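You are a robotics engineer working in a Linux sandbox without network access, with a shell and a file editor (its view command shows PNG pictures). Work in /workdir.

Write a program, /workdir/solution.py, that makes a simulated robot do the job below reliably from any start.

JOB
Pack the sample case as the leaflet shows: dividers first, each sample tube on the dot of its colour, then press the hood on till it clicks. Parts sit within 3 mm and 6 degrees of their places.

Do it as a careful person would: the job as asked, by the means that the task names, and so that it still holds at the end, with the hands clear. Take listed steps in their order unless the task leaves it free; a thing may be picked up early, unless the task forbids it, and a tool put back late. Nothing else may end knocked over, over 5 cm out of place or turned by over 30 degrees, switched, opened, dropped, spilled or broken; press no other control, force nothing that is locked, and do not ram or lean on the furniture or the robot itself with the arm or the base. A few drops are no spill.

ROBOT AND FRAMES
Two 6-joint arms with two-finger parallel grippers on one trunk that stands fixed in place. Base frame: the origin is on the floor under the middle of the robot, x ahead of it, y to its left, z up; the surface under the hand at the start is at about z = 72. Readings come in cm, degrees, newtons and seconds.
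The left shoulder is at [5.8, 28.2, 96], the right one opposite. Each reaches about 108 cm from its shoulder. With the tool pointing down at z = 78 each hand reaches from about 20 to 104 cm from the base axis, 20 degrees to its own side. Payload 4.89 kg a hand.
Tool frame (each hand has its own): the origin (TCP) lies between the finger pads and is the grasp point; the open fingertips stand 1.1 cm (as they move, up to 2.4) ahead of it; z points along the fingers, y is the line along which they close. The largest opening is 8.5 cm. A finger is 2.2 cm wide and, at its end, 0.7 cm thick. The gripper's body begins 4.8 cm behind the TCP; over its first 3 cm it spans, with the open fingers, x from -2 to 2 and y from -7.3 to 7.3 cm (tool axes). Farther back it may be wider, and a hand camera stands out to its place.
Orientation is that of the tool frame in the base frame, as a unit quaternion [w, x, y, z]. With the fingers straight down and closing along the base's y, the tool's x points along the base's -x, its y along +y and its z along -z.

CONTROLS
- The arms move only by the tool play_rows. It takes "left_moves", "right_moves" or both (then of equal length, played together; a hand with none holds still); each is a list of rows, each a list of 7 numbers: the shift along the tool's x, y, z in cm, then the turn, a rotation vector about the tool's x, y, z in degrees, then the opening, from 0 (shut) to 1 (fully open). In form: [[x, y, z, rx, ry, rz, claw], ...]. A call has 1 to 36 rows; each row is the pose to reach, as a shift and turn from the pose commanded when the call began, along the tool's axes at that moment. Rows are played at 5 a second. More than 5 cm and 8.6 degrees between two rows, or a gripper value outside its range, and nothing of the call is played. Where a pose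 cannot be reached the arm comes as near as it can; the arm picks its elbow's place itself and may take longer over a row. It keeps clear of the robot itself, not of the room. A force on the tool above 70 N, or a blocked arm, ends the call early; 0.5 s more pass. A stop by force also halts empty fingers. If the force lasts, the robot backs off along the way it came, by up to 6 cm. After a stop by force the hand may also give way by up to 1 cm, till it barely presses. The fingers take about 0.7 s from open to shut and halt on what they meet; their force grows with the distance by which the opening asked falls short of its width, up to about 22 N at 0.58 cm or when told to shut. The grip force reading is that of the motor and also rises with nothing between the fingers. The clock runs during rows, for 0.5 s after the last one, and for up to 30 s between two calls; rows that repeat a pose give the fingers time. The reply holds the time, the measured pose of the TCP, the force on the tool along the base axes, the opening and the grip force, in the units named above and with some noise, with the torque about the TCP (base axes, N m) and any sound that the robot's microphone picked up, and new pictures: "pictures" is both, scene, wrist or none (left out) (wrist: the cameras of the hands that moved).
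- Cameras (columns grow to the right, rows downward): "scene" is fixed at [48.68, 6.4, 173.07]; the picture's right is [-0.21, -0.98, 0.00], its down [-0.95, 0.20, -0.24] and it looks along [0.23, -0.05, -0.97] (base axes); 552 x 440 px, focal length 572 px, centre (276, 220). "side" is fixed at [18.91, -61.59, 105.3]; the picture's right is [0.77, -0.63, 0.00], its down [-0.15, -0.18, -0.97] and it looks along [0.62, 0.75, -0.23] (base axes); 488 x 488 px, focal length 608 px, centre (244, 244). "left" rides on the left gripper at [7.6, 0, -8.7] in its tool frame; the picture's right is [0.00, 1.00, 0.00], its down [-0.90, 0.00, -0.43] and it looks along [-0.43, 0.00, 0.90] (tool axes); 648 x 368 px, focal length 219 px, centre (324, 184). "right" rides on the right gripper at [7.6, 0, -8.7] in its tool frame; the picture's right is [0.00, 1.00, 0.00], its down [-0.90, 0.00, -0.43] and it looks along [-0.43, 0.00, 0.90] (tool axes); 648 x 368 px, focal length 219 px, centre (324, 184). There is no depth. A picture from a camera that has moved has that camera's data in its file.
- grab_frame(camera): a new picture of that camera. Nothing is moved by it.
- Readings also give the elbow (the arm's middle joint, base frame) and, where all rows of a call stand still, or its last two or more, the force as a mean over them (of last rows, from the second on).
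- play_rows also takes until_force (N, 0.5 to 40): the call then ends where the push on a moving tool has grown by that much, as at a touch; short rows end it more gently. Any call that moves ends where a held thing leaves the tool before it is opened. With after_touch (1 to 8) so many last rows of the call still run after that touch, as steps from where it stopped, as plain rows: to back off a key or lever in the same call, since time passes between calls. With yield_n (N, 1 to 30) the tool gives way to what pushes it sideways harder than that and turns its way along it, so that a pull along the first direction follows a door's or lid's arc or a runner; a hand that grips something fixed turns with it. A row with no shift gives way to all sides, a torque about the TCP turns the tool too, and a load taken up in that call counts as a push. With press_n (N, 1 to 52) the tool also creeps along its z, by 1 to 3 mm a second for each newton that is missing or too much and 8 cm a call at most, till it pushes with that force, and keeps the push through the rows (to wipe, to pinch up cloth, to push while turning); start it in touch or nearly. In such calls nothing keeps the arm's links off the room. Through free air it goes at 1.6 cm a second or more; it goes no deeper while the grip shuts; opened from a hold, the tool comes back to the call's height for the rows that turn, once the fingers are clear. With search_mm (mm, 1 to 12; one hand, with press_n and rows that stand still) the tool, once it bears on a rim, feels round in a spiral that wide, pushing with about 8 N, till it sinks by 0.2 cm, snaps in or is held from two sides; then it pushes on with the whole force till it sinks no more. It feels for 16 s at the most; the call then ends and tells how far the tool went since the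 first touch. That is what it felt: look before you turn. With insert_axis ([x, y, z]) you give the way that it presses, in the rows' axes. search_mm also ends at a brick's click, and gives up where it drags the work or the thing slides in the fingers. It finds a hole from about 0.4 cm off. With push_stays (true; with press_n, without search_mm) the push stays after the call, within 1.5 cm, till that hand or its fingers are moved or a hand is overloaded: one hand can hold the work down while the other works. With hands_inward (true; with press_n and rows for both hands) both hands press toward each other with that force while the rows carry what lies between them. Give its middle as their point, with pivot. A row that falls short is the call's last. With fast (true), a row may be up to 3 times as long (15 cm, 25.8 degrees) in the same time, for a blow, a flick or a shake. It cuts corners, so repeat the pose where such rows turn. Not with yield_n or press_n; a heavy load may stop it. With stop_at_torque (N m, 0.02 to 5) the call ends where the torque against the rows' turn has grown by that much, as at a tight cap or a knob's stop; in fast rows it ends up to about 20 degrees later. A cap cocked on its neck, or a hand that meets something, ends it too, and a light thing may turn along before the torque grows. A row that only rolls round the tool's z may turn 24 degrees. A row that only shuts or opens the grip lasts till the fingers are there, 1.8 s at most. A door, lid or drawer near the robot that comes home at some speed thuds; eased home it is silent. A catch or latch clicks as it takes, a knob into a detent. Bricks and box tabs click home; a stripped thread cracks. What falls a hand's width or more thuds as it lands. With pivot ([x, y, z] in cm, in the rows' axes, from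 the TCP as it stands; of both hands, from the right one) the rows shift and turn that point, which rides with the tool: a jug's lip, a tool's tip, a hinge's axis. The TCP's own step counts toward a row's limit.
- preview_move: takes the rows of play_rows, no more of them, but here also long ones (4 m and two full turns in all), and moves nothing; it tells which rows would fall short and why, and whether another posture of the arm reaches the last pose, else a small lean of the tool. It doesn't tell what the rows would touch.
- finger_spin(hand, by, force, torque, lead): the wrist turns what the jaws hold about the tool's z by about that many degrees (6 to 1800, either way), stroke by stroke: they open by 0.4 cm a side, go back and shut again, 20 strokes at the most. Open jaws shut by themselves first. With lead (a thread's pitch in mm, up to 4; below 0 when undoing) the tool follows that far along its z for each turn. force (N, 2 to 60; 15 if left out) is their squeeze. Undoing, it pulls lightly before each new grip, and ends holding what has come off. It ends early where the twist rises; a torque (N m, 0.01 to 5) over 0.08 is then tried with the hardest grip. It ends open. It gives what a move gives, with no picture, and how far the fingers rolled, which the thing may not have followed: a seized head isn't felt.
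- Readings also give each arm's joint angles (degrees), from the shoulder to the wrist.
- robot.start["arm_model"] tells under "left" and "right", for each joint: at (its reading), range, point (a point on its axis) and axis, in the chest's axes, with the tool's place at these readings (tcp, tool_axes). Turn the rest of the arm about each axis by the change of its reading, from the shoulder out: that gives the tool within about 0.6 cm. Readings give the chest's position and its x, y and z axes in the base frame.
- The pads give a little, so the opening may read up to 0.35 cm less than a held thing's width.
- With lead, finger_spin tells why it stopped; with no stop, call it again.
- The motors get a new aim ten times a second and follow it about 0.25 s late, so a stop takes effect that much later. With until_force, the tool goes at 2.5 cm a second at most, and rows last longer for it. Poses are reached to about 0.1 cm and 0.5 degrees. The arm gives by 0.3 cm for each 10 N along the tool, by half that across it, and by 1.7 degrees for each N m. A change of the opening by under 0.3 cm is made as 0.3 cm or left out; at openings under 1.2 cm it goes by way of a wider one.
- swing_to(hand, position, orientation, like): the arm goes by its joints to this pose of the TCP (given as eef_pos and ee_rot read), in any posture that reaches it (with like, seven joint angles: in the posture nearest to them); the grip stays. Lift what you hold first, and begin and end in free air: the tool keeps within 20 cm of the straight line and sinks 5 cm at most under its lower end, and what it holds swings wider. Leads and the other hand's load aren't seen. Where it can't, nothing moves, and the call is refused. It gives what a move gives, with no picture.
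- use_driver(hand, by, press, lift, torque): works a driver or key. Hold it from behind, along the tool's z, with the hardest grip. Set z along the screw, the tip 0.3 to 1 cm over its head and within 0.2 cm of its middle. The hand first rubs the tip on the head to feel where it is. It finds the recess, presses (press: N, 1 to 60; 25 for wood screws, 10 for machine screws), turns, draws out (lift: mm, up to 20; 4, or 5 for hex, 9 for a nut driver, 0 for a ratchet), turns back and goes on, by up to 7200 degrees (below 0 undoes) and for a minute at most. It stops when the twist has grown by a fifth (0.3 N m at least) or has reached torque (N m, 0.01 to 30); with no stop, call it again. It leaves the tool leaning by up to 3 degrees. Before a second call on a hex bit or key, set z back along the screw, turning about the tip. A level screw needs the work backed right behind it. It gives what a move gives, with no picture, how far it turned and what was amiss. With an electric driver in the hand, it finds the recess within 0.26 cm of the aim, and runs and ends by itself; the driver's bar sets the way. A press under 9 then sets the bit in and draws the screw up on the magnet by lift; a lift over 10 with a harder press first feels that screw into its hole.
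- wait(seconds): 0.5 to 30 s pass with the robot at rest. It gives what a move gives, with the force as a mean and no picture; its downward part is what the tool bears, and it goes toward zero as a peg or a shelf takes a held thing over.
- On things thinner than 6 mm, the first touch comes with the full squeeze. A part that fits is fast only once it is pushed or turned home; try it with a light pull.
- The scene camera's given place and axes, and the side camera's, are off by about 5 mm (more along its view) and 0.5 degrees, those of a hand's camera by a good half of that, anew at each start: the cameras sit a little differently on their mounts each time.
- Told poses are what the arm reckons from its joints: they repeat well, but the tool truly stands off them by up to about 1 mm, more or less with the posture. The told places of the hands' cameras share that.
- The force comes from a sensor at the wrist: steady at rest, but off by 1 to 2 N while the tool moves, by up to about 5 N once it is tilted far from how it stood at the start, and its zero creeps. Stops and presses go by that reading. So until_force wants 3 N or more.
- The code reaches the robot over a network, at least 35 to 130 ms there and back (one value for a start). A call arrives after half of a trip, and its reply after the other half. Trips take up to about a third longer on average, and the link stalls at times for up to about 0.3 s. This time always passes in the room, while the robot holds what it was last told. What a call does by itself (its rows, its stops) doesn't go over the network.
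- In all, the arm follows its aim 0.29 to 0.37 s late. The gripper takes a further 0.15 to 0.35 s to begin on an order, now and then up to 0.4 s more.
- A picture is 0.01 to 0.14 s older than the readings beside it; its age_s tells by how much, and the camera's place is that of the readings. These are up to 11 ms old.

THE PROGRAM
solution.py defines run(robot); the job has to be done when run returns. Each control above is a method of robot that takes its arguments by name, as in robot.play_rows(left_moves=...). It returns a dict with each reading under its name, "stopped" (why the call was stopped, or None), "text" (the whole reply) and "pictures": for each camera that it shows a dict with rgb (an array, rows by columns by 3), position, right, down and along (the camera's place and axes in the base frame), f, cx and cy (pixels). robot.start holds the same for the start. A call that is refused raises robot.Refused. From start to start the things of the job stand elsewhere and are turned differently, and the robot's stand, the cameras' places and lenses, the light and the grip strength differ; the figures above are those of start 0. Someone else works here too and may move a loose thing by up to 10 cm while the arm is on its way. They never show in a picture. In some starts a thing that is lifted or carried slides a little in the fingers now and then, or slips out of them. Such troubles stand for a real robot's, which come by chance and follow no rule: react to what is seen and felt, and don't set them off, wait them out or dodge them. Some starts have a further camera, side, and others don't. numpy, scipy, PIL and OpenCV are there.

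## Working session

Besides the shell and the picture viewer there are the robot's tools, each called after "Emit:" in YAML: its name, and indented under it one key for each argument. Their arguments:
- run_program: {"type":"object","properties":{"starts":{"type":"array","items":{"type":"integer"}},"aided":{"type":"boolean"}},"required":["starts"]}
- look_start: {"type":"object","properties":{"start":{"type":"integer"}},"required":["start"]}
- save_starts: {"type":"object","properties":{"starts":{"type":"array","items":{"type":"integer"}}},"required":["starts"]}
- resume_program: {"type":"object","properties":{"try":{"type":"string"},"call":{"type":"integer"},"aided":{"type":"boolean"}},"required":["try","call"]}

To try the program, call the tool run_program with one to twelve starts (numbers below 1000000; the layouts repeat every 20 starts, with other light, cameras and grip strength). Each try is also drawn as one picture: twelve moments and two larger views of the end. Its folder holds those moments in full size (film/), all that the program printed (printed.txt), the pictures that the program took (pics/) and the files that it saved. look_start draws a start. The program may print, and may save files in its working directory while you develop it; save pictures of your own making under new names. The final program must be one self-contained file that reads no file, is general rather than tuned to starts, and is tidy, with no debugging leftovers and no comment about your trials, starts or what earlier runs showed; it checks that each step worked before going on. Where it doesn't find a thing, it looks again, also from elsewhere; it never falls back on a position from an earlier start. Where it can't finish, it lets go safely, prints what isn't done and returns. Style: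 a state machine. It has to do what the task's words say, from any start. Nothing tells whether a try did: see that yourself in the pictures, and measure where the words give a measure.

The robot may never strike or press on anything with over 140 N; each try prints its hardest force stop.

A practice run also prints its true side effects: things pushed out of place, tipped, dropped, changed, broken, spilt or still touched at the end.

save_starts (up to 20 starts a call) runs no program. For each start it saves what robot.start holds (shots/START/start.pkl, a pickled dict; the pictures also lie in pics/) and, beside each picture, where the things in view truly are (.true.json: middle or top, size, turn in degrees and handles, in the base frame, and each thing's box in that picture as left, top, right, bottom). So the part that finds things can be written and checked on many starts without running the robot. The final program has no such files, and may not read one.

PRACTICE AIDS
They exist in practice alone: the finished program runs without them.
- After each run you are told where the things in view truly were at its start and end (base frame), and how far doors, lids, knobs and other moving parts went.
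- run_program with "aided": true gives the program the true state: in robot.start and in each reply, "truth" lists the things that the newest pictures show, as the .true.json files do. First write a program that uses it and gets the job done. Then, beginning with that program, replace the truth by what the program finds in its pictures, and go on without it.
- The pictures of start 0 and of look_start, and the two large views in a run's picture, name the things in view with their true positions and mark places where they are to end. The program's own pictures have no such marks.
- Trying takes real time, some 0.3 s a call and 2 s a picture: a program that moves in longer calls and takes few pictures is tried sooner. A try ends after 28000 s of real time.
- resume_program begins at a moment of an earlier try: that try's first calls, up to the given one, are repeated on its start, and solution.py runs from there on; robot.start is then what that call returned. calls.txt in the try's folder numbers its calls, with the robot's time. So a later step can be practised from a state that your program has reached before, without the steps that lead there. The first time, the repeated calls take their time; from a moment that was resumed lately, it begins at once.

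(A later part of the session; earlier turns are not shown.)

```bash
    """The state machine. Each state is the method of its name, which returns the next state."""

    def __init__(self, robot):
        self.rig, self.world = Rig(robot), World()
        self.uncalibrated = list(self.rig.hands)
        self.part = None                 # the part in work
        self.hand = self.rig.hands[1]    # the hand that works on it
        self.grip = None                 # how the hand holds it; None while it doesn't
        self.origin = None               # the tool's pose where it was picked up
        self.setbacks = 0                # since the last part went in

    def run(self):
        state = State.CALIBRATE
        while state is not State.STOPPED:
            try:
                state = getattr(self, state.name.lower())()
            except Trouble as trouble:
                print(f'{state.name.lower()} {self.part.name if self.part else "camera"}: {trouble}')
                self.setbacks += 1
                last_steps = {State.GIVE_UP: State.FINISH, State.FINISH: State.STOPPED}
                state = last_steps.get(state, State.RECOVER if self.setbacks < PATIENCE else State.GIVE_UP)

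    # -- looking round

    def overview(self, hand):
        """Pictures of the table from high up, on this hand's side."""
        hand.take_turn()
        y = 22 if hand.side > 0 else -10
        return [hand.look(flat(x, y, 0, TABLE + 29) @ DOWN @ turn('y', -lean), FULL_OPENING)
                for x, lean in ((56, 0), (78, 10))]

    def panorama(self):
        """Pictures of the whole table, and the middle of what they show."""
        views = [view for hand in self.rig.hands[::-1] for view in self.overview(hand)]
        self.world.find_case(views, 40)
        return views, np.mean([place(view.camera()) for view in views], axis=0) + (12, 0, 0)

    def calibrate(self):
        """Learn where a hand's camera truly sits, from pictures of the case."""
        hand, world = self.uncalibrated[0], self.world
        hand.mount[:] = 0
        shape = world.case_shape()

        def seeming_pose(views, centre, radius):
            found = search(shape, seeds_around(centre, radius, 0.9, range(0, 360, 9)), views, UNCALIBRATED)
            if not found or found[0].edges < 0.55 or found[0].paint < 0.35:
                raise Trouble('the case is not in sight')
            return found[0].pose

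        pose = seeming_pose(self.overview(hand), place(hand.pose) - (8, 0, 0), 42)
        poses, views = [], []
        for stand in ((32, 0, 0, 0), (21, -75, 0, 0), (22, -30, 0, 28), (22, 0, -25, 0), (22, 30, 0, -28), (21, 75, 0, 0)):
            views.append(hand.look(hand.viewpoint(place(pose), *stand)))
            pose = seeming_pose(views[-1:], place(pose), 13)
            poses.append(pose)
        pose, share = calibrate(shape, poses, views)
        if share < 0.6:
            raise Trouble('the pictures of the case disagree')
        world.set_case(pose)
        self.uncalibrated.pop(0)
        return State.CALIBRATE if self.uncalibrated else State.SURVEY

    def survey(self):
        """Note where everything is."""
        views, centre = self.panorama()
        for part in self.world.parts:
            self.world.find(part, views, centre, 48, fallen=False)
        self.setbacks = 0
        return State.CHOOSE

    def choose(self):
        """Go on to the next part; the dividers, and then the tubes, are first looked over together."""
        parts = self.world.parts
        self.part = next((part for part in parts if not part.packed), None)
        if self.part is None:
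            return State.FINISH
        if any(part.packed and not part.inspected and type(part) is not type(self.part) for part in parts):
            return State.INSPECT
        return State.SEEK if self.part.pose is None else State.LOCATE

    def seek(self):
        """Look for a lost part: with each hand around where it was last seen, then all over the table."""
        part, world = self.part, self.world
        if part.pose is not None:
            spot = np.r_[part.middle()[:2], TABLE + 2]
            part.pose = None
            for hand in sorted(self.rig.hands, key=lambda hand: norm(hand.base - spot)):
                hand.take_turn()
                views = [hand.look(hand.viewpoint(spot, 27, 0, pitch, roll), FULL_OPENING)
                         for pitch, roll in ((0, 25), (-22, 0), (0, -25))]
                world.find_case(views)
                if any(world.find(part, views, spot, radius) for radius in (12, 24)):
                    return State.LOCATE
        if not world.find(part, *self.panorama(), 48):
            raise Trouble('it is nowhere in sight')
        return State.LOCATE

    # -- taking a part

    def locate(self):
        """Look at the part from close by, till it is seen where the hand expects it."""
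        part, world = self.part, self.world
        for _ in range(3):
            plan = plan_grasp(world, part, (self.hand, self.hand.other))
            expected = part.middle()
            hand = self.hand = plan.hand or min(self.rig.hands, key=lambda hand: norm(hand.base - expected))
            yaw = -hand.posture(plan.pose @ plan.grip.pose)[1] if plan.hand else 0
            hand.take_turn()
            views = [hand.look(hand.viewpoint(expected, 21, yaw, -8, roll), FULL_OPENING) for roll in (16, -16)]
            if not (world.find(part, views, expected, 13, part.shape is part.loose)
                    or world.find(part, views[1:], expected, 13, fallen=False)):
                part.misses.append(expected)
                raise Trouble('it is not where it was')
            if norm(part.middle() - expected) < 3:
                break
        if part.sits_in(world.case) and (part is not world.hood or self.rig.clicked):
            part.inspected = True
            return self.done()
        return State.PICK

    def pick(self):
        part, world = self.part, self.world
        _, hand, grip, pose = plan_grasp(world, part, (self.hand, self.hand.other))
        if hand is None:
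            raise Trouble('no hand can get at it')
        self.hand, part.pose = hand, pose
        hand.take_turn()
        ready = grip.tool(part.pose, 3)
        hand.travel(raised(ready, max(CLEAR_HEIGHT - lowest(hand_blocks(ready, grip.opening)), 0)), grip.opening)
        if hand.feel(ready, hold=2, pictures='wrist'):
            raise Trouble('something is in the way')
        if not world.refine(part, [hand.view(self.rig.reply['pictures'][hand.name])]):
            raise Trouble('it is no longer there')
        self.take(hand, grip)
        self.origin = hand.pose
        part.misses.clear()
        return State.CARRY if grip.final else State.HAND_OVER

    def take(self, hand, grip):
        """Close a hand on the part. One that lies flat is pinched with the fingertips down on what it lies on."""
        part = self.part
        pinch = isinstance(part, Divider) and grip.width > 1
        hand.go(grip.tool(part.pose, 2.6))
        hand.feel(grip.tool(part.pose, -0.35 if pinch else 0), pace=0.3 if pinch else 0.5)
        if norm(place(hand.pose) - place(grip.tool(part.pose))) > 0.5:
            raise Trouble('the fingers met something')
        if pinch:
            hand.go(hand.aim @ move(z=fingertip(grip.opening) - fingertip(grip.width)))
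        hand.grip(0)
        if not hand.holds(grip.width):
            hand.grip(grip.opening)
            raise Trouble('the fingers missed it')
        self.hand, self.grip = hand, grip
        part.shape = part.loose
        self.check_hold()

    def check_hold(self):
        self.part.pose = self.hand.pose @ inv(self.grip.pose)
        if not self.hand.holds(self.grip.width):
            raise Trouble('it is not in the fingers')

    def lift(self):
        self.hand.other.park()
        self.hand.rise([block.at(inv(self.grip.pose)) for block in self.part.shape.blocks], pace=1.5)
        self.check_hold()

    def see_hold(self, views):
        """See how the part truly sits in the fingers; tells whether that could be made out."""
        part, spread = self.part, self.grip.slide()
        others = self.world.blocks(part, glass=False)
        starts = [part.pose, climb(part.shape, part.pose, views, spread, others)]
        best = max((Sighting(part.shape, start, views, spread, others) for start in starts),
                   key=lambda sighting: sighting.edges)
        if best.edges > 0.4:
            part.pose, self.grip = best.pose, self.grip._replace(pose=inv(best.pose) @ self.hand.pose)
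        return best.edges > 0.4

    def hand_over(self):
        """Pass a fallen part to the other hand, which takes it the way it has to go in."""
        part, giver = self.part, self.hand
        self.lift()
        _, taker, grip, pose = plan_hand_over(self.world, part, giver, self.grip)
        if taker is None:
            raise Trouble('the other hand can not take it over')
        giver.go(placed(giver.aim, (*place(giver.aim)[:2], pose[2, 3])), pace=3)
        giver.travel(pose @ self.grip.pose, pace=3)
        for distance in (12, 4):
            views = [taker.look(grip.tool(part.pose if distance < 12 else pose, distance), grip.opening), giver.look()]
            self.check_hold()
            if not self.see_hold(views):
                raise Trouble('it can not be made out in the fingers')
        held = self.grip
        self.take(taker, grip)
        giver.grip(held.opening)
        giver.go(giver.aim @ move(z=-8), pace=2)
        return State.CARRY

    # -- putting it in

    def above_seat(self, height):
        """The tool's pose that holds the part so high over its seat, the same way round as it is now."""
        return raised(nearest(self.part.seats(self.world.case), self.part.pose) @ self.grip.pose, height)

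    def height(self):
        """How high the held part is over its seat."""
        return self.hand.pose[2, 3] - self.above_seat(0)[2, 3]

    def carry(self):
        """Bring the part over its seat, following the case if that has been moved."""
        part, hand, world = self.part, self.hand, self.world
        for _ in range(3):
            self.lift()
            seat = plan_seat(world, part, hand, self.grip).pose
            if seat is None:
                raise Trouble('its seat is out of reach')
            view = hand.look(raised(seat @ self.grip.pose, CLEAR_HEIGHT - seat[2, 3]), pace=3)
            self.check_hold()
            moved = world.find_case([view])
            if moved is None:
                raise Trouble('the case is not in sight')
            if moved < 1:
                return State.INSERT
        raise Trouble('the case does not stay in one place')

    def side_view(self, point):
        """A pose for the free hand from which it sees a point slantwise, along the line on which the fingers close."""
        hand, other = self.hand, self.hand.other
        busy = hand_blocks(hand.pose, hand.gap) + self.part.blocks()
        options = []
        for azimuth, distance in itertools.product(range(40, 156, 12), (26, 30, 34, 40)):
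            tool = (flat(*point[:2], other.side * (azimuth - 90), point[2]) @ turn('x', -53 * other.side)
                    @ move(z=distance) @ turn('x', 33 * other.side) @ DOWN @ turn('y', 10) @ move(*-np.array(LENS)))
            sight = unit(place(tool)[:2] - point[:2])
            cost = other.effort(tool) + 5 * (1 - abs(sight @ hand.pose[:2, 1])) + distance / 6 + ((azimuth - 100) / 50) ** 2
            options.append((cost, tool))
        for cost, tool in sorted(options, key=lambda option: option[0]):
            blocks = hand_blocks(tool, 0)
            if np.isfinite(cost) and lowest(blocks) > CLEAR_HEIGHT and room(blocks, busy) > 2.9:
                return tool
        raise Trouble('the free hand finds no place to look from')

    def both_views(self):
        """What the two hands see of the case, which has to be where it was."""
        views = [self.hand.look(self.hand.aim), self.hand.other.look()]
        moved = self.world.find_case(views)
        if moved is None or moved > 1:
            raise Trouble('the case is not where it was')
        self.world.align(views)
        return views

    def aim_from(self, height):
        """Stop a little over a height, see how the part hangs there, and set it right."""
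        if self.hand.feel(self.above_seat(height + 0.7), hold=1):
            raise Trouble('something is in the way')
        self.check_hold()
        self.see_hold(self.both_views())
        self.hand.go(self.above_seat(height + 0.5), hold=1)

    def lower(self):
        """Let the part down by feel; tells whether it came to rest in its seat."""
        part, hand = self.part, self.hand
        for width in (0, 0.18, 0.18, 0.3, 0.3):
            if width:
                hand.jiggle(part.pose[:3, :2].T, width)
            stages = [(height, pace) for height, pace in ((part.entry - 0.5, 0.15), (-0.4, 0.3)) if height < self.height() - 0.1]
            touched = any(hand.feel(self.above_seat(height), pace=pace) for height, pace in stages)
            self.check_hold()
            note('  height', round(self.height(), 2))
            if self.height() < part.slack:
                return touched
        return False

    def insert(self):
        part, hand = self.part, self.hand
        hand.other.travel(self.side_view(apply(self.world.case @ part.seat, 5 * UP)), 0)
        if part.hover > part.entry:
            self.aim_from(part.hover)
        for _ in range(3):
            self.aim_from(part.entry)
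            if self.lower():
                return State.PRESS if part is self.world.hood else State.CHECK
            hand.go(self.above_seat(part.entry + 1), pace=1)
        raise Trouble('it does not go in')

    def let_go(self):
        self.hand.grip(min(self.grip.width + 1.2, FULL_OPENING))
        self.grip = None
        self.hand.rise()

    def check(self):
        """Let go, and look whether the part sits in its place."""
        self.let_go()
        if not self.world.confirm(self.part, self.both_views()):
            raise Trouble('it does not sit right')
        return self.done()

    def done(self):
        print(f'packed the {self.part.name}')
        self.part.packed, self.part.shape = True, self.part.standing
        self.setbacks = 0
        return State.CHOOSE

    def inspect(self):
        """Look over the packed parts before the next kind goes in; one that is amiss is taken up again."""
        hand, world = self.hand, self.world
        hand.take_turn()
        views = [hand.look(hand.viewpoint(apply(world.case, 3 * UP), 22, 0, -8, roll), FULL_OPENING) for roll in (12, -12)]
        if world.find_case(views) is None:
            raise Trouble('the case is not in sight')
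        for part in world.parts:
            if part.packed and not part.inspected:
                part.packed = part.inspected = world.confirm(part, views)
        return State.CHOOSE

    def press(self):
        """Press the hood down, harder by steps, till it clicks."""
        for force in (8, 14, 20, 27, 34, 42, 50):
            if not self.rig.clicked:
                self.hand.push(force)
        self.hand.push(2)
        note('  pressed', self.rig.clicked, self.height())
        if not self.rig.clicked or self.height() > 0.4:
            raise Trouble('it does not click')
        self.let_go()
        return self.done()

    # -- when something has gone wrong

    def recover(self):
        """Get clear. With the part still held, find the case again; without it, find the part."""
        hand = self.hand
        if self.grip and not hand.holds(self.grip.width):
            self.part.pose, self.grip = hand.pose @ inv(self.grip.pose), None
        if not self.grip:
            for each in (hand, hand.other):
                each.rise()
            if self.uncalibrated:
                return State.CALIBRATE
            return State.SEEK if self.part else State.SURVEY
        if not self.grip.final:
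            hand.other.go(hand.other.aim @ move(z=-6), pace=2)
            return State.HAND_OVER
        self.lift()
        views = [hand.look(placed(hand.aim, (*place(self.origin)[:2], hand.aim[2, 3])), pace=3)]
        self.check_hold()
        views.append(hand.other.look(self.side_view(apply(self.world.case, 5 * UP)), 0))
        self.world.find_case(views, 20)
        return State.CARRY

    def give_up(self):
        """Set down what is held where it was picked up."""
        hand = self.hand
        if self.grip:
            self.lift()
            hand.travel(placed(hand.aim, (*place(self.origin)[:2], hand.aim[2, 3])), pace=3)
            hand.feel(raised(hand.aim, TABLE - 0.3 - lowest(self.part.blocks())))
            self.let_go()
        return State.FINISH

    def finish(self):
        missing = [part.name for part in self.world.parts if not part.packed]
        print('Not done: ' + ', '.join(missing) if missing else 'The case is packed and shut.')
        for hand in self.rig.hands:
            hand.park()
        return State.STOPPED


def run(robot):
    Job(robot).run()
E
python - <<'E'
p='/workdir/src/p3_hands.py'; s=open(p).read()
s=s.replace('''    def view(self, picture):''','''    def take_turn(self):
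        """Have the other hand make room, and get clear of the table."""
        self.other.park()
        self.rise()

    def view(self, picture):''')
s=s.replace('''    def posture(self, tool):''','''    def holds(self, width):
        return self.opening == 0 and 0.55 * width < self.gap < width + 0.3

    def posture(self, tool):''')
open(p,'w').write(s)
p='/workdir/src/harness.py'; s=open(p).read()
old=s[s.index("_wrap(World, 'find',"):s.index("CAL = []")]
new='''_wrap(World, 'find', lambda w, o, a, s: (note('  find', a[0].name, _ix(a[1]), o, s, (_near('', a[0].pose, a[0]) + (' LOOSE' if a[0].shape is a[0].loose else '')) if o else ''), EVENTS.append(('loose' if a[0].shape is a[0].loose else 'find', _ix(a[1]), a[0].pose if o else None, a[0].name))))
_wrap(World, 'refine', lambda w, o, a, s: (note('  refine', a[0].name, _ix(a[1]), o, s, _near('', a[0].pose, a[0])), EVENTS.append(('loose' if a[0].shape is a[0].loose else 'refine', _ix(a[1]), a[0].pose, a[0].name))))
_wrap(World, 'confirm', lambda w, o, a, s: note('  confirm', o, between(w.case @ a[0].seat, a[0].pose)))
_wrap(World, 'fallen', lambda w, o, a, s: note('  fallen', ' '.join('%.2f+%.2f' % (x.edges, x.paint) for x in o)))
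_m = Job.see_hold
def see_hold(j, views):
    g = j.grip; o = _m(j, views)
    note('  hold', _ix(views), ' '.join(SIGHT[-2:]), 'slid', between(inv(g.pose), inv(j.grip.pose)), _near('', j.part.pose, j.part))
    EVENTS.append(('loose', _ix(views), j.part.pose, j.part.name)); return o
Job.see_hold = see_hold
_pg = plan_grasp
def plan_grasp(*a):
    t = time.process_time(); o = _pg(*a)
    note('  plan', o.hand and (o.hand.name, 'cost %.1f slant %.0f width %.1f' % (o.cost, 180 - tilt(o.pose @ o.grip.pose), o.grip.width), o.grip.final), 'cpu %.1f' % (time.process_time() - t)); return o
'''
s=s.replace(old,new)
s=s.replace("parts=[(p.pose, p.packed, p.failures) for p in w.parts]","parts=[(p.pose, p.packed, p.inspected, p.shape is p.loose) for p in w.parts]")
s=s.replace("holding=j.holding,","origin=j.origin, clicked=j.rig.clicked,")
s=s.replace("for p, (pose, packed, f) in zip(w.parts, s['parts']): p.pose, p.packed = pose, packed","for p, (pose, packed, ins, loose) in zip(w.parts, s['parts']): p.pose, p.packed, p.inspected, p.shape = pose, packed, ins, p.loose if loose else p.standing")
s=s.replace("j.grip, j.holding = s['grip'] and Grip(*s['grip']), s['holding'];","j.grip, j.origin, j.rig.clicked = s['grip'] and Grip(*s['grip']), s['origin'], s['clicked'];")
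s=s.replace("if extra or r['stopped'] or 'until_force' in k or 'press_n' in k:","if extra or r['stopped'] or 'press_n' in k:")
s=s.replace("(r['stopped'] or '')[:70]","(r['stopped'] or '').replace('the force on the tool changed by as much as', 'force')[:60]")
open(p,'w').write(s)
p='/workdir/ldev.py'; s=open(p).read()
s=s.replace("sorted(glob.glob('/workdir/src/p[3-9]_*.py'))","sorted(glob.glob('/workdir/src/p[3-9]_*.py'))")
s=s.replace("PARTS[x].held_shape if k=='measure' else PARTS[x].shape","PARTS[x].loose if k in('measure','loose') else PARTS[x].standing")
open(p,'w').write(s)
E
cd /workdir && python build.py && cat > t_plan.py <<'E'
exec(open('ldev.py').read())
class R: 
    start=shot(2)
rig=Rig(R); w=World(); w.case=flat(63,0,-94); w.rack=flat(56,-21,2)
def T(part,pose):
    part.pose=pose; t=time.time(); p=plan_grasp(w,part,rig.hands)
    print(part.name, p.hand and (p.hand.name,'%.1f'%p.cost,'slant %.0f'%(180-tilt(p.pose@p.grip.pose)),'lean %.0f'%(180-tilt(p.grip.pose)),p.grip.width,p.grip.final),'%.1fs'%(time.time()-t))
    if p.hand and not p.grip.final:
        h=plan_hand_over(w,part,p.hand,p.grip); print('   ho',h.hand.name,'%.1f'%h.cost,p.hand.posture(h.pose@p.grip.pose),h.hand.posture(h.pose@h.grip.pose),(h.pose@p.grip.pose)[:3,2],(h.pose@h.grip.pose)[:3,2])
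    part.pose=None
P=w.parts
T(P[0],w.rack@move(0,4.5,.5)); T(P[1],w.rack@move(0,-4.5,.5))
for yaw in (0,60,120): 
    T(P[0],flat(75,-14,yaw,72.15)@turn('x',90)); T(P[1],flat(75,-14,yaw,72.15)@turn('x',-90))
for p in P[:4]: p.packed=True
w.set_case(w.case)
T(P[4],flat(60,15,0))
for yaw in range(0,360,45): T(P[4],flat(75,18,yaw,73.79)@turn('y',90))
T(P[-1],flat(78,-8,-80))
E
python t_plan.py
```

```text
1690 lines
long divider ('right', '0.7', 'slant 0', 'lean 0', 0.3, True) 0.0s
first short divider ('right', '0.4', 'slant 0', 'lean 0', 0.3, True) 0.0s
long divider ('left', '23.4', 'slant 0', 'lean 90', 2.5, False) 0.6s
   ho right 0.3 (np.float64(42.31883301251058), np.float64(9.62557713839824), np.float64(-44.08896670292089)) (np.float64(48.135211979868345), np.float64(13.1949567918829), np.float64(44.23359520719885)) [ 0.   -0.71 -0.71] [-0.    0.71 -0.71]
first short divider ('right', '22.5', 'slant 0', 'lean 90', 2.5, False) 0.4s
   ho left 0.0 (np.float64(55.01296535047141), np.float64(1.907125604555909), np.float64(47.58076625562754)) (np.float64(57.27477262276537), np.float64(-10.85568450222397), np.float64(-47.17738483743323)) [-0.24  0.71 -0.66] [-0.24 -0.71 -0.66]
long divider ('right', '24.8', 'slant 0', 'lean 90', 2.5, False) 1.1s
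   ho left 0.4 (np.float64(56.13245929365703), np.float64(-7.6655974914133225), np.float64(43.820023203246016)) (np.float64(48.149632276223585), np.float64(-13.25062954420572), np.float64(-44.227056919985905)) [ 0.    0.71 -0.71] [-0.   -0.71 -0.71]
first short divider ('right', '22.7', 'slant 0', 'lean 90', 2.5, False) 0.5s
   ho left 0.0 (np.float64(55.01296535047141), np.float64(1.907125604555909), np.float64(47.58076625562754)) (np.float64(57.27477262276537), np.float64(-10.85568450222397), np.float64(-47.17738483743323)) [-0.24  0.71 -0.66] [-0.24 -0.71 -0.66]
long divider ('right', '23.4', 'slant 0', 'lean 90', 2.5, False) 0.8s
   ho left 0.4 (np.float64(56.13245929365703), np.float64(-7.6655974914133225), np.float64(43.820023203246016)) (np.float64(48.149632276223585), np.float64(-13.25062954420572), np.float64(-44.227056919985905)) [ 0.    0.71 -0.71] [-0.   -0.71 -0.71]
first short divider ('left', '23.2', 'slant 0', 'lean 90', 2.5, False) 0.3s
   ho right 0.1 (np.float64(53.718785603889536), np.float64(-2.0075650308492943), np.float64(-47.592569953654014)) (np.float64(57.26480033669434), np.float64(10.80519479526869), np.float64(47.169973445641)) [-0.24 -0.71 -0.66] [-0.24  0.71 -0.66]
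black tube ('left', '0.0', 'slant 0', 'lean 0', 1.6, True) 0.1s
black tube ('left', '15.9', 'slant 29', 'lean 65', 1.6, True) 0.0s
black tube ('left', '8.1', 'slant 25', 'lean 65', 1.6, True) 0.0s
black tube ('left', '8.7', 'slant 25', 'lean 65', 1.6, True) 0.0s
black tube ('left', '10.2', 'slant 25', 'lean 65', 1.6, True) 0.0s
black tube ('right', '11.5', 'slant 25', 'lean 65', 1.6, True) 0.0s
black tube ('left', '9.5', 'slant 25', 'lean 65', 1.6, True) 0.0s
black tube ('left', '8.4', 'slant 25', 'lean 65', 1.6, True) 0.0s
black tube ('left', '9.8', 'slant 25', 'lean 65', 1.6, True) 0.0s
hood ('right', '1.5', 'slant 0', 'lean 0', 1.2, True) 0.0s
```

Emit:
run_program:
  starts: [100,101,102,103,104,105,106,107,108,109]
  aided: true

```text
start 100: the program ran to its end; ended at 684 s after 341 calls; force stops 0; side effects: none; picture: runs/014_start100/film.png
truly, at the start (base frame, cm): sample case middle [67.8, -2.0, 73.5], turned -89.0 degrees; long divider middle [66.8, -15.1, 73.7], turned 5.0 degrees; short divider middle [67.6, -24.1, 73.7], turned 5.0 degrees; short divider middle [67.3, -21.1, 73.7], turned 5.0 degrees; short divider middle [67.0, -18.1, 73.7], turned 5.0 degrees; sample tube middle [87.1, 34.1, 75.3], turned 137.0 degrees; sample tube middle [76.9, 18.2, 75.3], turned 85.0 degrees; sample tube middle [62.1, 22.6, 75.3], turned -71.0 degrees; sample tube middle [54.6, 7.6, 75.3], turned -7.0 degrees; sample tube middle [84.8, 15.3, 75.3], turned -40.0 degrees; sample tube middle [58.0, -1.6, 75.3], turned 128.0 degrees; sample tube middle [75.0, 11.7, 75.3], turned -79.0 degrees; sample tube middle [53.3, 13.8, 75.3], turned -34.0 degrees; case hood middle [84.6, -1.9, 76.1], turned -86.0 degrees; divider rack middle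 [67.2, -19.6, 72.6], turned 5.0 degrees; thumb nut middle [67.0, 30.7, 72.8], turned 0.0 degrees
truly, at the end (base frame, cm): sample case middle [67.8, -2.0, 73.5], turned -90.0 degrees; long divider middle [67.8, -2.0, 73.7], turned 90.0 degrees; short divider middle [67.8, 2.2, 73.7], turned 1.0 degrees; short divider middle [67.8, -6.2, 73.7], turned 1.0 degrees; short divider middle [67.8, -1.9, 73.7], turned 1.0 degrees; sample tube middle [69.8, 4.3, 75.8], turned 123.0 degrees; sample tube middle [69.9, 0.2, 75.8], turned 101.0 degrees; sample tube middle [69.9, -4.1, 75.8], turned -70.0 degrees; sample tube middle [69.9, -8.3, 75.8], turned 24.0 degrees; sample tube middle [65.6, 4.2, 75.8], turned -25.0 degrees; sample tube middle [65.6, 0.2, 75.8], turned 159.0 degrees; sample tube middle [65.7, -4.1, 75.8], turned -64.0 degrees; sample tube middle [65.8, -8.4, 75.8], turned -49.0 degrees; case hood middle [67.8, -2.0, 77.7], turned -90.0 degrees; thumb nut middle [67.0, 30.7, 72.8], turned 0.0 degrees; duster middle [65.2, -65.9, 73.7], its own corners [[69.1, -56.8, 72.1], [64.3, -64.4, 72.0], [69.0, -67.9, 74.8], [68.3, -63.0, 72.2]], 29% lying open
The case is packed and shut.
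calls 341 pics 144 cpu 55 t 684

start 101: the program ran to its end; ended at 730 s after 356 calls; force stops 0; side effects: none; picture: runs/014_start101/film.png
truly, at the start (base frame, cm): sample case middle [58.2, 1.4, 73.5], turned 15.0 degrees; long divider middle [63.4, -13.0, 73.7], turned 19.0 degrees; short divider middle [66.3, -21.5, 73.7], turned 19.0 degrees; short divider middle [65.3, -18.7, 73.7], turned 19.0 degrees; short divider middle [64.3, -15.8, 73.7], turned 19.0 degrees; sample tube middle [65.5, 18.9, 75.3], turned -79.0 degrees; sample tube middle [62.7, 25.5, 75.3], turned -119.0 degrees; sample tube middle [84.4, 20.7, 75.3], turned -1.0 degrees; sample tube middle [92.8, 29.9, 75.3], turned -97.0 degrees; sample tube middle [87.5, 35.8, 75.3], turned -24.0 degrees; sample tube middle [77.8, 19.9, 75.3], turned -159.0 degrees; sample tube middle [43.0, 19.9, 75.3], turned -52.0 degrees; sample tube middle [69.8, 28.6, 75.3], turned 1.0 degrees; case hood middle [83.1, 5.7, 76.1], turned -101.0 degrees; divider rack middle [64.8, -17.2, 72.6], turned 19.0 degrees; thumb nut middle [67.0, 35.7, 72.8], turned 0.0 degrees
truly, at the end (base frame, cm): sample case middle [58.2, 1.3, 73.5], turned 15.0 degrees; long divider middle [58.2, 1.4, 73.7], turned 15.0 degrees; short divider middle [54.1, 0.3, 73.7], turned 104.0 degrees; short divider middle [62.2, 2.4, 73.7], turned 104.0 degrees; short divider middle [58.2, 1.3, 73.7], turned 104.0 degrees; sample tube middle [51.5, 1.7, 75.8], turned -95.0 degrees; sample tube middle [55.6, 2.8, 75.8], turned -133.0 degrees; sample tube middle [59.6, 3.9, 75.8], turned -16.0 degrees; sample tube middle [63.7, 5.0, 75.8], turned -112.0 degrees; sample tube middle [52.6, -2.4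, 75.8], turned -99.0 degrees; sample tube middle [56.7, -1.3, 75.8], turned -143.0 degrees; sample tube middle [60.8, -0.2, 75.8], turned -23.0 degrees; sample tube middle [64.8, 0.9, 75.8], turned -44.0 degrees; case hood middle [58.2, 1.3, 77.7], turned 15.0 degrees; thumb nut middle [67.0, 35.7, 72.8], turned 0.0 degrees; duster middle [65.2, -60.9, 73.7], its own corners [[69.1, -51.8, 72.1], [64.3, -59.4, 72.0], [69.0, -62.9, 74.8], [68.3, -58.0, 72.2]], 29% lying open
pick red tube: the fingers missed it
The case is packed and shut.
calls 356 pics 150 cpu 65 t 730

start 102: the program ran to its end; ended at 689 s after 346 calls; force stops 0; side effects: none; picture: runs/014_start102/film.png
truly, at the start (base frame, cm): sample case middle [63.1, -0.6, 73.5], turned -94.0 degrees; long divider middle [55.7, -16.3, 73.7], turned 2.0 degrees; short divider middle [56.1, -25.2, 73.7], turned 2.0 degrees; short divider middle [56.0, -22.2, 73.7], turned 2.0 degrees; short divider middle [55.8, -19.2, 73.7], turned 2.0 degrees; sample tube middle [60.4, 14.7, 75.3], turned 135.0 degrees; sample tube middle [51.3, 6.3, 75.3], turned 79.0 degrees; sample tube middle [50.6, 30.6, 75.3], turned 34.0 degrees; sample tube middle [59.8, 21.6, 75.3], turned -103.0 degrees; sample tube middle [75.6, 8.3, 75.3], turned 86.0 degrees; sample tube middle [45.9, 20.1, 75.3], turned 180.0 degrees; sample tube middle [76.2, 16.0, 75.3], turned 23.0 degrees; sample tube middle [49.7, -2.8, 75.3], turned 101.0 degrees; case hood middle [77.4, -8.8, 76.1], turned -80.0 degrees; thumb nut middle [62.0, 30.7, 72.8], turned 0.0 degrees; loose plunger middle [74.6, 30.2, 73.5], turned -90.0 degrees
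truly, at the end (base frame, cm): sample case middle [63.2, -0.6, 73.5], turned -94.0 degrees; long divider middle [63.2, -0.6, 73.7], turned 86.0 degrees; short divider middle [63.4, 3.6, 73.7], turned -4.0 degrees; short divider middle [62.9, -4.8, 73.7], turned -4.0 degrees; short divider middle [63.2, -0.6, 73.7], turned -4.0 degrees; sample tube middle [65.7, 5.5, 75.8], turned 131.0 degrees; sample tube middle [65.4, 1.3, 75.8], turned 105.0 degrees; sample tube middle [65.1, -2.9, 75.8], turned 30.0 degrees; sample tube middle [64.8, -7.1, 75.8], turned -92.0 degrees; sample tube middle [61.5, 5.9, 75.8], turned 96.0 degrees; sample tube middle [61.2, 1.7, 75.8], turned -170.0 degrees; sample tube middle [60.9, -2.5, 75.8], turned 34.0 degrees; sample tube middle [60.6, -6.7, 75.8], turned 98.0 degrees; case hood middle [63.2, -0.6, 77.7], turned -94.0 degrees; thumb nut middle [62.0, 30.7, 72.8], turned 0.0 degrees; divider rack middle [55.9, -20.8, 72.6], turned 2.0 degrees
The case is packed and shut.
calls 346 pics 144 cpu 53 t 689

start 103: the program ran to its end; ended at 687 s after 353 calls; force stops 0; side effects: none; picture: runs/014_start103/film.png
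truly, at the start (base frame, cm): sample case middle [68.3, -0.9, 73.5], turned -91.0 degrees; long divider middle [74.3, -13.7, 73.7], turned -7.0 degrees; short divider middle [73.3, -22.7, 73.7], turned -7.0 degrees; short divider middle [73.6, -19.7, 73.7], turned -7.0 degrees; short divider middle [74.0, -16.7, 73.7], turned -7.0 degrees; sample tube middle [77.3, 23.9, 75.3], turned 66.0 degrees; sample tube middle [79.7, 14.8, 75.3], turned -93.0 degrees; sample tube middle [49.0, 24.6, 75.3], turned -51.0 degrees; sample tube middle [56.6, 24.4, 75.3], turned 101.0 degrees; sample tube middle [87.3, 18.8, 75.3], turned -146.0 degrees; sample tube middle [86.9, 35.0, 75.3], turned -177.0 degrees; sample tube middle [56.8, 12.7, 75.3], turned 41.0 degrees; sample tube middle [57.6, 2.1, 75.3], turned -110.0 degrees; case hood middle [82.8, -0.4, 76.1], turned -89.0 degrees; thumb nut middle [67.0, 30.7, 72.8], turned 0.0 degrees; loose plunger middle [79.6, 30.2, 73.5], turned -90.0 degrees
truly, at the end (base frame, cm): sample case middle [68.4, -0.9, 73.5], turned -91.0 degrees; long divider middle [68.4, -0.9, 73.7], turned 89.0 degrees; short divider middle [68.5, 3.3, 73.7], turned -1.0 degrees; short divider middle [68.3, -5.1, 73.7], turned -2.0 degrees; short divider middle [68.4, -0.9, 73.7], turned -1.0 degrees; sample tube middle [70.6, 5.4, 75.8], turned 49.0 degrees; sample tube middle [70.5, 1.2, 75.8], turned -79.0 degrees; sample tube middle [70.5, -3.0, 75.8], turned -52.0 degrees; sample tube middle [70.4, -7.3, 75.8], turned 100.0 degrees; sample tube middle [66.4, 5.5, 75.8], turned -148.0 degrees; sample tube middle [66.3, 1.3, 75.8], turned -177.0 degrees; sample tube middle [66.2, -2.9, 75.8], turned 56.0 degrees; sample tube middle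 [66.2, -7.3, 75.8], turned -111.0 degrees; case hood middle [68.4, -0.9, 77.7], turned -91.0 degrees; thumb nut middle [67.0, 30.7, 72.8], turned 0.0 degrees; small spring middle [75.4, 41.1, 73.0], turned 0.0 degrees
pick purple tube: it is no longer there
The case is packed and shut.
calls 353 pics 150 cpu 56 t 687

start 104: the program ran to its end; ended at 785 s after 367 calls; force stops 0; side effects: none; picture: runs/014_start104/film.png
truly, at the start (base frame, cm): sample case middle [71.8, 11.8, 73.5], turned 91.0 degrees; long divider middle [71.6, -3.0, 73.7], turned 8.0 degrees; short divider middle [72.9, -11.9, 73.7], turned 8.0 degrees; short divider middle [72.5, -9.0, 73.7], turned 8.0 degrees; short divider middle [72.0, -6.0, 73.7], turned 8.0 degrees; sample tube middle [50.7, 27.1, 75.3], turned 85.0 degrees; sample tube middle [60.4, 33.3, 75.3], turned -53.0 degrees; sample tube middle [77.7, 27.9, 75.3], turned 150.0 degrees; sample tube middle [68.3, 34.0, 75.3], turned 155.0 degrees; sample tube middle [92.9, 38.8, 75.3], turned 14.0 degrees; sample tube middle [68.8, 28.2, 75.3], turned -180.0 degrees; sample tube middle [76.3, 34.4, 75.3], turned 156.0 degrees; sample tube middle [88.3, 22.8, 75.3], turned -143.0 degrees; case hood middle [86.5, 9.7, 76.1], turned -90.0 degrees; thumb nut middle [72.0, 40.7, 72.8], turned 0.0 degrees; divider rack middle [72.3, -7.5, 72.6], turned 8.0 degrees
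truly, at the end (base frame, cm): sample case middle [71.9, 11.8, 73.5], turned 92.0 degrees; long divider middle [71.9, 11.8, 73.7], turned -89.0 degrees; short divider middle [72.0, 7.6, 73.7], turned 1.0 degrees; short divider middle [71.7, 16.0, 73.7], turned 2.0 degrees; short divider middle [71.8, 11.8, 73.7], turned 2.0 degrees; sample tube middle [69.9, 5.3, 75.8], turned 71.0 degrees; sample tube middle [69.8, 9.7, 75.8], turned -52.0 degrees; sample tube middle [69.7, 13.8, 75.8], turned 151.0 degrees; sample tube middle [69.5, 18.0, 75.8], turned 156.0 degrees; sample tube middle [74.1, 5.6, 75.8], turned 15.0 degrees; sample tube middle [74.0, 9.8, 75.8], turned -178.0 degrees; sample tube middle [73.9, 14.0, 75.8], turned 157.0 degrees; sample tube middle [73.8, 18.1, 75.8], turned -155.0 degrees; case hood middle [71.9, 11.8, 77.7], turned -88.0 degrees; thumb nut middle [72.0, 40.7, 72.8], turned 0.0 degrees; duster middle [70.2, -55.9, 73.7], its own corners [[74.1, -46.8, 72.1], [69.3, -54.4, 72.0], [74.0, -57.9, 74.8], [73.3, -53.0, 72.2]], 29% lying open
pick black tube: it is no longer there
seek white tube: it is nowhere in sight
seek white tube: it is nowhere in sight
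The case is packed and shut.
calls 367 pics 162 cpu 82 t 785

start 105: the program ran to its end; ended at 669 s after 342 calls; force stops 0; side effects: none; picture: runs/014_start105/film.png
truly, at the start (base frame, cm): sample case middle [68.3, 13.2, 73.5], turned -97.0 degrees; long divider middle [70.3, -5.9, 73.7], turned 11.0 degrees; short divider middle [72.0, -14.8, 73.7], turned 11.0 degrees; short divider middle [71.4, -11.8, 73.7], turned 11.0 degrees; short divider middle [70.9, -8.9, 73.7], turned 11.0 degrees; sample tube middle [58.3, 13.5, 75.3], turned -71.0 degrees; sample tube middle [74.3, 33.7, 75.3], turned -36.0 degrees; sample tube middle [63.0, 29.2, 75.3], turned -143.0 degrees; sample tube middle [57.8, 1.0, 75.3], turned -2.0 degrees; sample tube middle [84.5, 26.7, 75.3], turned -41.0 degrees; sample tube middle [62.5, 35.8, 75.3], turned 176.0 degrees; sample tube middle [83.0, 33.5, 75.3], turned 121.0 degrees; sample tube middle [49.8, 23.2, 75.3], turned 38.0 degrees; case hood middle [81.5, 9.7, 76.1], turned -90.0 degrees; thumb nut middle [67.0, 40.7, 72.8], turned 0.0 degrees; divider rack middle [71.1, -10.4, 72.6], turned 11.0 degrees
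truly, at the end (base frame, cm): sample case middle [68.4, 13.2, 73.5], turned -97.0 degrees; long divider middle [68.4, 13.2, 73.7], turned 83.0 degrees; short divider middle [68.9, 17.4, 73.7], turned -7.0 degrees; short divider middle [67.9, 9.1, 73.7], turned -7.0 degrees; short divider middle [68.3, 13.2, 73.7], turned -7.0 degrees; sample tube middle [71.2, 19.3, 75.8], turned -64.0 degrees; sample tube middle [70.7, 15.1, 75.8], turned -43.0 degrees; sample tube middle [70.1, 10.9, 75.8], turned -150.0 degrees; sample tube middle [69.7, 6.7, 75.8], turned 21.0 degrees; sample tube middle [67.0, 19.7, 75.8], turned -49.0 degrees; sample tube middle [66.5, 15.6, 75.8], turned 154.0 degrees; sample tube middle [66.0, 11.4, 75.8], turned 113.0 degrees; sample tube middle [65.5, 7.2, 75.8], turned 20.0 degrees; case hood middle [68.4, 13.2, 77.7], turned -97.0 degrees; thumb nut middle [67.0, 40.7, 72.8], turned 0.0 degrees; duster middle [65.2, -55.9, 73.7], its own corners [[69.1, -46.8, 72.1], [64.3, -54.4, 72.0], [69.0, -57.9, 74.8], [68.3, -53.0, 72.2]], 29% lying open
The case is packed and shut.
calls 342 pics 144 cpu 55 t 669

start 106: the program ran to its end; ended at 809 s after 381 calls; force stops 0; side effects: none; picture: runs/014_start106/film.png
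truly, at the start (base frame, cm): sample case middle [78.1, -0.3, 73.5], turned -93.0 degrees; long divider middle [76.9, -14.1, 73.7], turned 0.0 degrees; short divider middle [76.9, -23.1, 73.7], turned 0.0 degrees; short divider middle [76.9, -20.1, 73.7], turned 0.0 degrees; short divider middle [76.9, -17.1, 73.7], turned 0.0 degrees; sample tube middle [64.8, -0.7, 75.3], turned 106.0 degrees; sample tube middle [63.1, 26.1, 75.3], turned -146.0 degrees; sample tube middle [96.3, 13.9, 75.3], turned -77.0 degrees; sample tube middle [86.9, 22.7, 75.3], turned -173.0 degrees; sample tube middle [75.6, 20.1, 75.3], turned 142.0 degrees; sample tube middle [96.4, 31.7, 75.3], turned 160.0 degrees; sample tube middle [86.3, 15.1, 75.3], turned 149.0 degrees; sample tube middle [60.3, 6.5, 75.3], turned 30.0 degrees; case hood middle [90.8, -1.3, 76.1], turned -88.0 degrees; thumb nut middle [77.0, 30.7, 72.8], turned 0.0 degrees; divider rack middle [76.9, -18.6, 72.6], turned 0.0 degrees
truly, at the end (base frame, cm): sample case middle [78.1, -0.2, 73.5], turned -94.0 degrees; long divider middle [78.2, -0.2, 73.7], turned 86.0 degrees; short divider middle [78.4, 4.0, 73.7], turned 176.0 degrees; short divider middle [78.2, -0.2, 73.7], turned -4.0 degrees; short divider middle [77.9, -4.4, 73.7], turned -4.0 degrees; sample tube middle [80.6, 5.9, 75.8], turned 119.0 degrees; sample tube middle [80.4, 1.8, 75.8], turned -150.0 degrees; sample tube middle [80.1, -2.4, 75.8], turned -80.0 degrees; sample tube middle [79.9, -6.6, 75.8], turned 138.0 degrees; sample tube middle [76.4, 6.2, 75.8], turned 138.0 degrees; sample tube middle [76.2, 2.1, 75.8], turned 141.0 degrees; sample tube middle [75.9, -2.1, 75.8], turned 145.0 degrees; sample tube middle [75.7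, -6.3, 75.8], turned 11.0 degrees; case hood middle [78.1, -0.2, 77.7], turned -94.0 degrees; thumb nut middle [77.0, 30.7, 72.8], turned 0.0 degrees; duster middle [75.2, -65.9, 73.7], its own corners [[79.1, -56.8, 72.1], [74.3, -64.4, 72.0], [79.0, -67.9, 74.8], [78.3, -63.0, 72.2]], 29% lying open
carry first short divider: it slipped out of the fingers
pick first short divider: the fingers met something
The case is packed and shut.
calls 381 pics 160 cpu 79 t 809

start 107: the program ran to its end; ended at 683 s after 356 calls; force stops 0; side effects: none; picture: runs/014_start107/film.png
truly, at the start (base frame, cm): sample case middle [72.5, 4.5, 73.5], turned -92.0 degrees; long divider middle [64.4, -11.6, 73.7], turned 25.0 degrees; short divider middle [68.2, -19.8, 73.7], turned 25.0 degrees; short divider middle [66.9, -17.1, 73.7], turned 25.0 degrees; short divider middle [65.7, -14.3, 73.7], turned 25.0 degrees; sample tube middle [51.9, 9.0, 75.3], turned 126.0 degrees; sample tube middle [88.9, 18.9, 75.3], turned 32.0 degrees; sample tube middle [79.7, 18.5, 75.3], turned 13.0 degrees; sample tube middle [62.5, 18.1, 75.3], turned -117.0 degrees; sample tube middle [81.0, 27.5, 75.3], turned -158.0 degrees; sample tube middle [72.3, 23.0, 75.3], turned -91.0 degrees; sample tube middle [92.1, 35.6, 75.3], turned -179.0 degrees; sample tube middle [63.2, 9.8, 75.3], turned -160.0 degrees; case hood middle [85.7, -5.6, 76.1], turned -94.0 degrees; thumb nut middle [72.0, 35.7, 72.8], turned 0.0 degrees; divider rack middle [66.3, -15.7, 72.6], turned 25.0 degrees
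truly, at the end (base frame, cm): sample case middle [72.5, 4.5, 73.5], turned -92.0 degrees; long divider middle [72.5, 4.5, 73.7], turned 88.0 degrees; short divider middle [72.7, 8.7, 73.7], turned -2.0 degrees; short divider middle [72.3, 0.3, 73.7], turned -2.0 degrees; short divider middle [72.5, 4.5, 73.7], turned -3.0 degrees; sample tube middle [74.8, 10.7, 75.8], turned 123.0 degrees; sample tube middle [74.6, 6.5, 75.8], turned 44.0 degrees; sample tube middle [74.5, 2.2, 75.8], turned 26.0 degrees; sample tube middle [74.3, -1.9, 75.8], turned -105.0 degrees; sample tube middle [70.5, 10.9, 75.8], turned -160.0 degrees; sample tube middle [70.5, 6.6, 75.8], turned -94.0 degrees; sample tube middle [70.3, 2.5, 75.8], turned 163.0 degrees; sample tube middle [70.1, -1.7, 75.8], turned -163.0 degrees; case hood middle [72.5, 4.5, 77.7], turned -92.0 degrees; thumb nut middle [72.0, 35.7, 72.8], turned 0.0 degrees; duster middle [70.2, -60.9, 73.7], its own corners [[74.1, -51.8, 72.1], [69.3, -59.4, 72.0], [74.0, -62.9, 74.8], [73.3, -58.0, 72.2]], 29% lying open
pick orange tube: it is no longer there
The case is packed and shut.
calls 356 pics 150 cpu 55 t 683

start 108: the program ran to its end; ended at 681 s after 341 calls; force stops 0; side effects: none; picture: runs/014_start108/film.png
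truly, at the start (base frame, cm): sample case middle [68.7, 11.0, 73.5], turned -91.0 degrees; long divider middle [63.0, -7.1, 73.7], turned 18.0 degrees; short divider middle [65.7, -15.6, 73.7], turned 18.0 degrees; short divider middle [64.8, -12.8, 73.7], turned 18.0 degrees; short divider middle [63.9, -9.9, 73.7], turned 18.0 degrees; sample tube middle [50.9, 25.7, 75.3], turned 149.0 degrees; sample tube middle [82.4, 25.7, 75.3], turned 77.0 degrees; sample tube middle [88.8, 37.1, 75.3], turned 159.0 degrees; sample tube middle [52.7, 18.6, 75.3], turned 143.0 degrees; sample tube middle [60.5, 30.6, 75.3], turned -144.0 degrees; sample tube middle [53.8, 7.7, 75.3], turned 59.0 degrees; sample tube middle [75.9, 27.8, 75.3], turned 2.0 degrees; sample tube middle [80.0, 17.2, 75.3], turned 101.0 degrees; case hood middle [81.9, 3.2, 76.1], turned 82.0 degrees; divider rack middle [64.3, -11.4, 72.6], turned 18.0 degrees; thumb nut middle [67.0, 40.7, 72.8], turned 0.0 degrees
truly, at the end (base frame, cm): sample case middle [68.7, 11.1, 73.5], turned -91.0 degrees; long divider middle [68.7, 11.0, 73.7], turned 89.0 degrees; short divider middle [68.7, 15.3, 73.7], turned -1.0 degrees; short divider middle [68.7, 6.9, 73.7], turned -1.0 degrees; short divider middle [68.7, 11.1, 73.7], turned -1.0 degrees; sample tube middle [70.8, 17.3, 75.8], turned 133.0 degrees; sample tube middle [70.8, 13.1, 75.8], turned 76.0 degrees; sample tube middle [70.7, 9.0, 75.8], turned 159.0 degrees; sample tube middle [70.7, 4.8, 75.8], turned 157.0 degrees; sample tube middle [66.6, 17.4, 75.8], turned -145.0 degrees; sample tube middle [66.6, 13.2, 75.8], turned 89.0 degrees; sample tube middle [66.5, 9.0, 75.8], turned 1.0 degrees; sample tube middle [66.4, 4.8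, 75.8], turned 101.0 degrees; case hood middle [68.7, 11.1, 77.7], turned 89.0 degrees; thumb nut middle [67.0, 40.7, 72.8], turned 0.0 degrees; duster middle [65.2, -55.9, 73.7], its own corners [[69.1, -46.8, 72.1], [64.3, -54.4, 72.0], [69.0, -57.9, 74.8], [68.3, -53.0, 72.2]], 29% lying open
The case is packed and shut.
calls 341 pics 144 cpu 56 t 681

start 109: the program ran to its end; ended at 709 s after 362 calls; force stops 0; side effects: none; picture: runs/014_start109/film.png
truly, at the start (base frame, cm): sample case middle [72.6, 1.9, 73.5], turned -2.0 degrees; long divider middle [82.2, -14.0, 73.7], turned -3.0 degrees; short divider middle [81.7, -23.0, 73.7], turned -3.0 degrees; short divider middle [81.8, -20.0, 73.7], turned -3.0 degrees; short divider middle [82.0, -17.0, 73.7], turned -3.0 degrees; sample tube middle [99.2, 29.5, 75.3], turned 178.0 degrees; sample tube middle [61.4, 29.4, 75.3], turned -7.0 degrees; sample tube middle [72.3, -7.8, 75.3], turned 118.0 degrees; sample tube middle [76.4, 22.2, 75.3], turned -161.0 degrees; sample tube middle [86.3, 20.3, 75.3], turned -156.0 degrees; sample tube middle [73.9, 15.1, 75.3], turned -27.0 degrees; sample tube middle [56.9, 0.5, 75.3], turned -102.0 degrees; sample tube middle [54.2, 13.1, 75.3], turned -125.0 degrees; case hood middle [92.0, 1.0, 76.1], turned -85.0 degrees; divider rack middle [81.9, -18.5, 72.6], turned -3.0 degrees; thumb nut middle [77.0, 30.7, 72.8], turned 0.0 degrees
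truly, at the end (base frame, cm): sample case middle [72.5, 2.0, 73.5], turned -2.0 degrees; long divider middle [72.5, 2.0, 73.7], turned -2.0 degrees; short divider middle [68.3, 2.2, 73.7], turned 88.0 degrees; short divider middle [76.7, 1.8, 73.7], turned 88.0 degrees; short divider middle [72.6, 2.0, 73.7], turned 88.0 degrees; sample tube middle [66.3, 4.4, 75.8], turned 161.0 degrees; sample tube middle [70.5, 4.2, 75.8], turned -24.0 degrees; sample tube middle [74.7, 4.0, 75.8], turned 130.0 degrees; sample tube middle [78.9, 3.9, 75.8], turned -179.0 degrees; sample tube middle [66.1, 0.1, 75.8], turned -161.0 degrees; sample tube middle [70.3, 0.0, 75.8], turned -13.0 degrees; sample tube middle [74.5, -0.2, 75.8], turned -78.0 degrees; sample tube middle [78.7, -0.3, 75.8], turned -110.0 degrees; case hood middle [72.5, 2.0, 77.7], turned -2.0 degrees; thumb nut middle [77.0, 30.7, 72.8], turned 0.0 degrees; duster middle [75.2, -65.9, 73.7], its own corners [[79.1, -56.8, 72.1], [74.3, -64.4, 72.0], [79.0, -67.9, 74.8], [78.3, -63.0, 72.2]], 29% lying open
The case is packed and shut.
calls 362 pics 146 cpu 60 t 709
```

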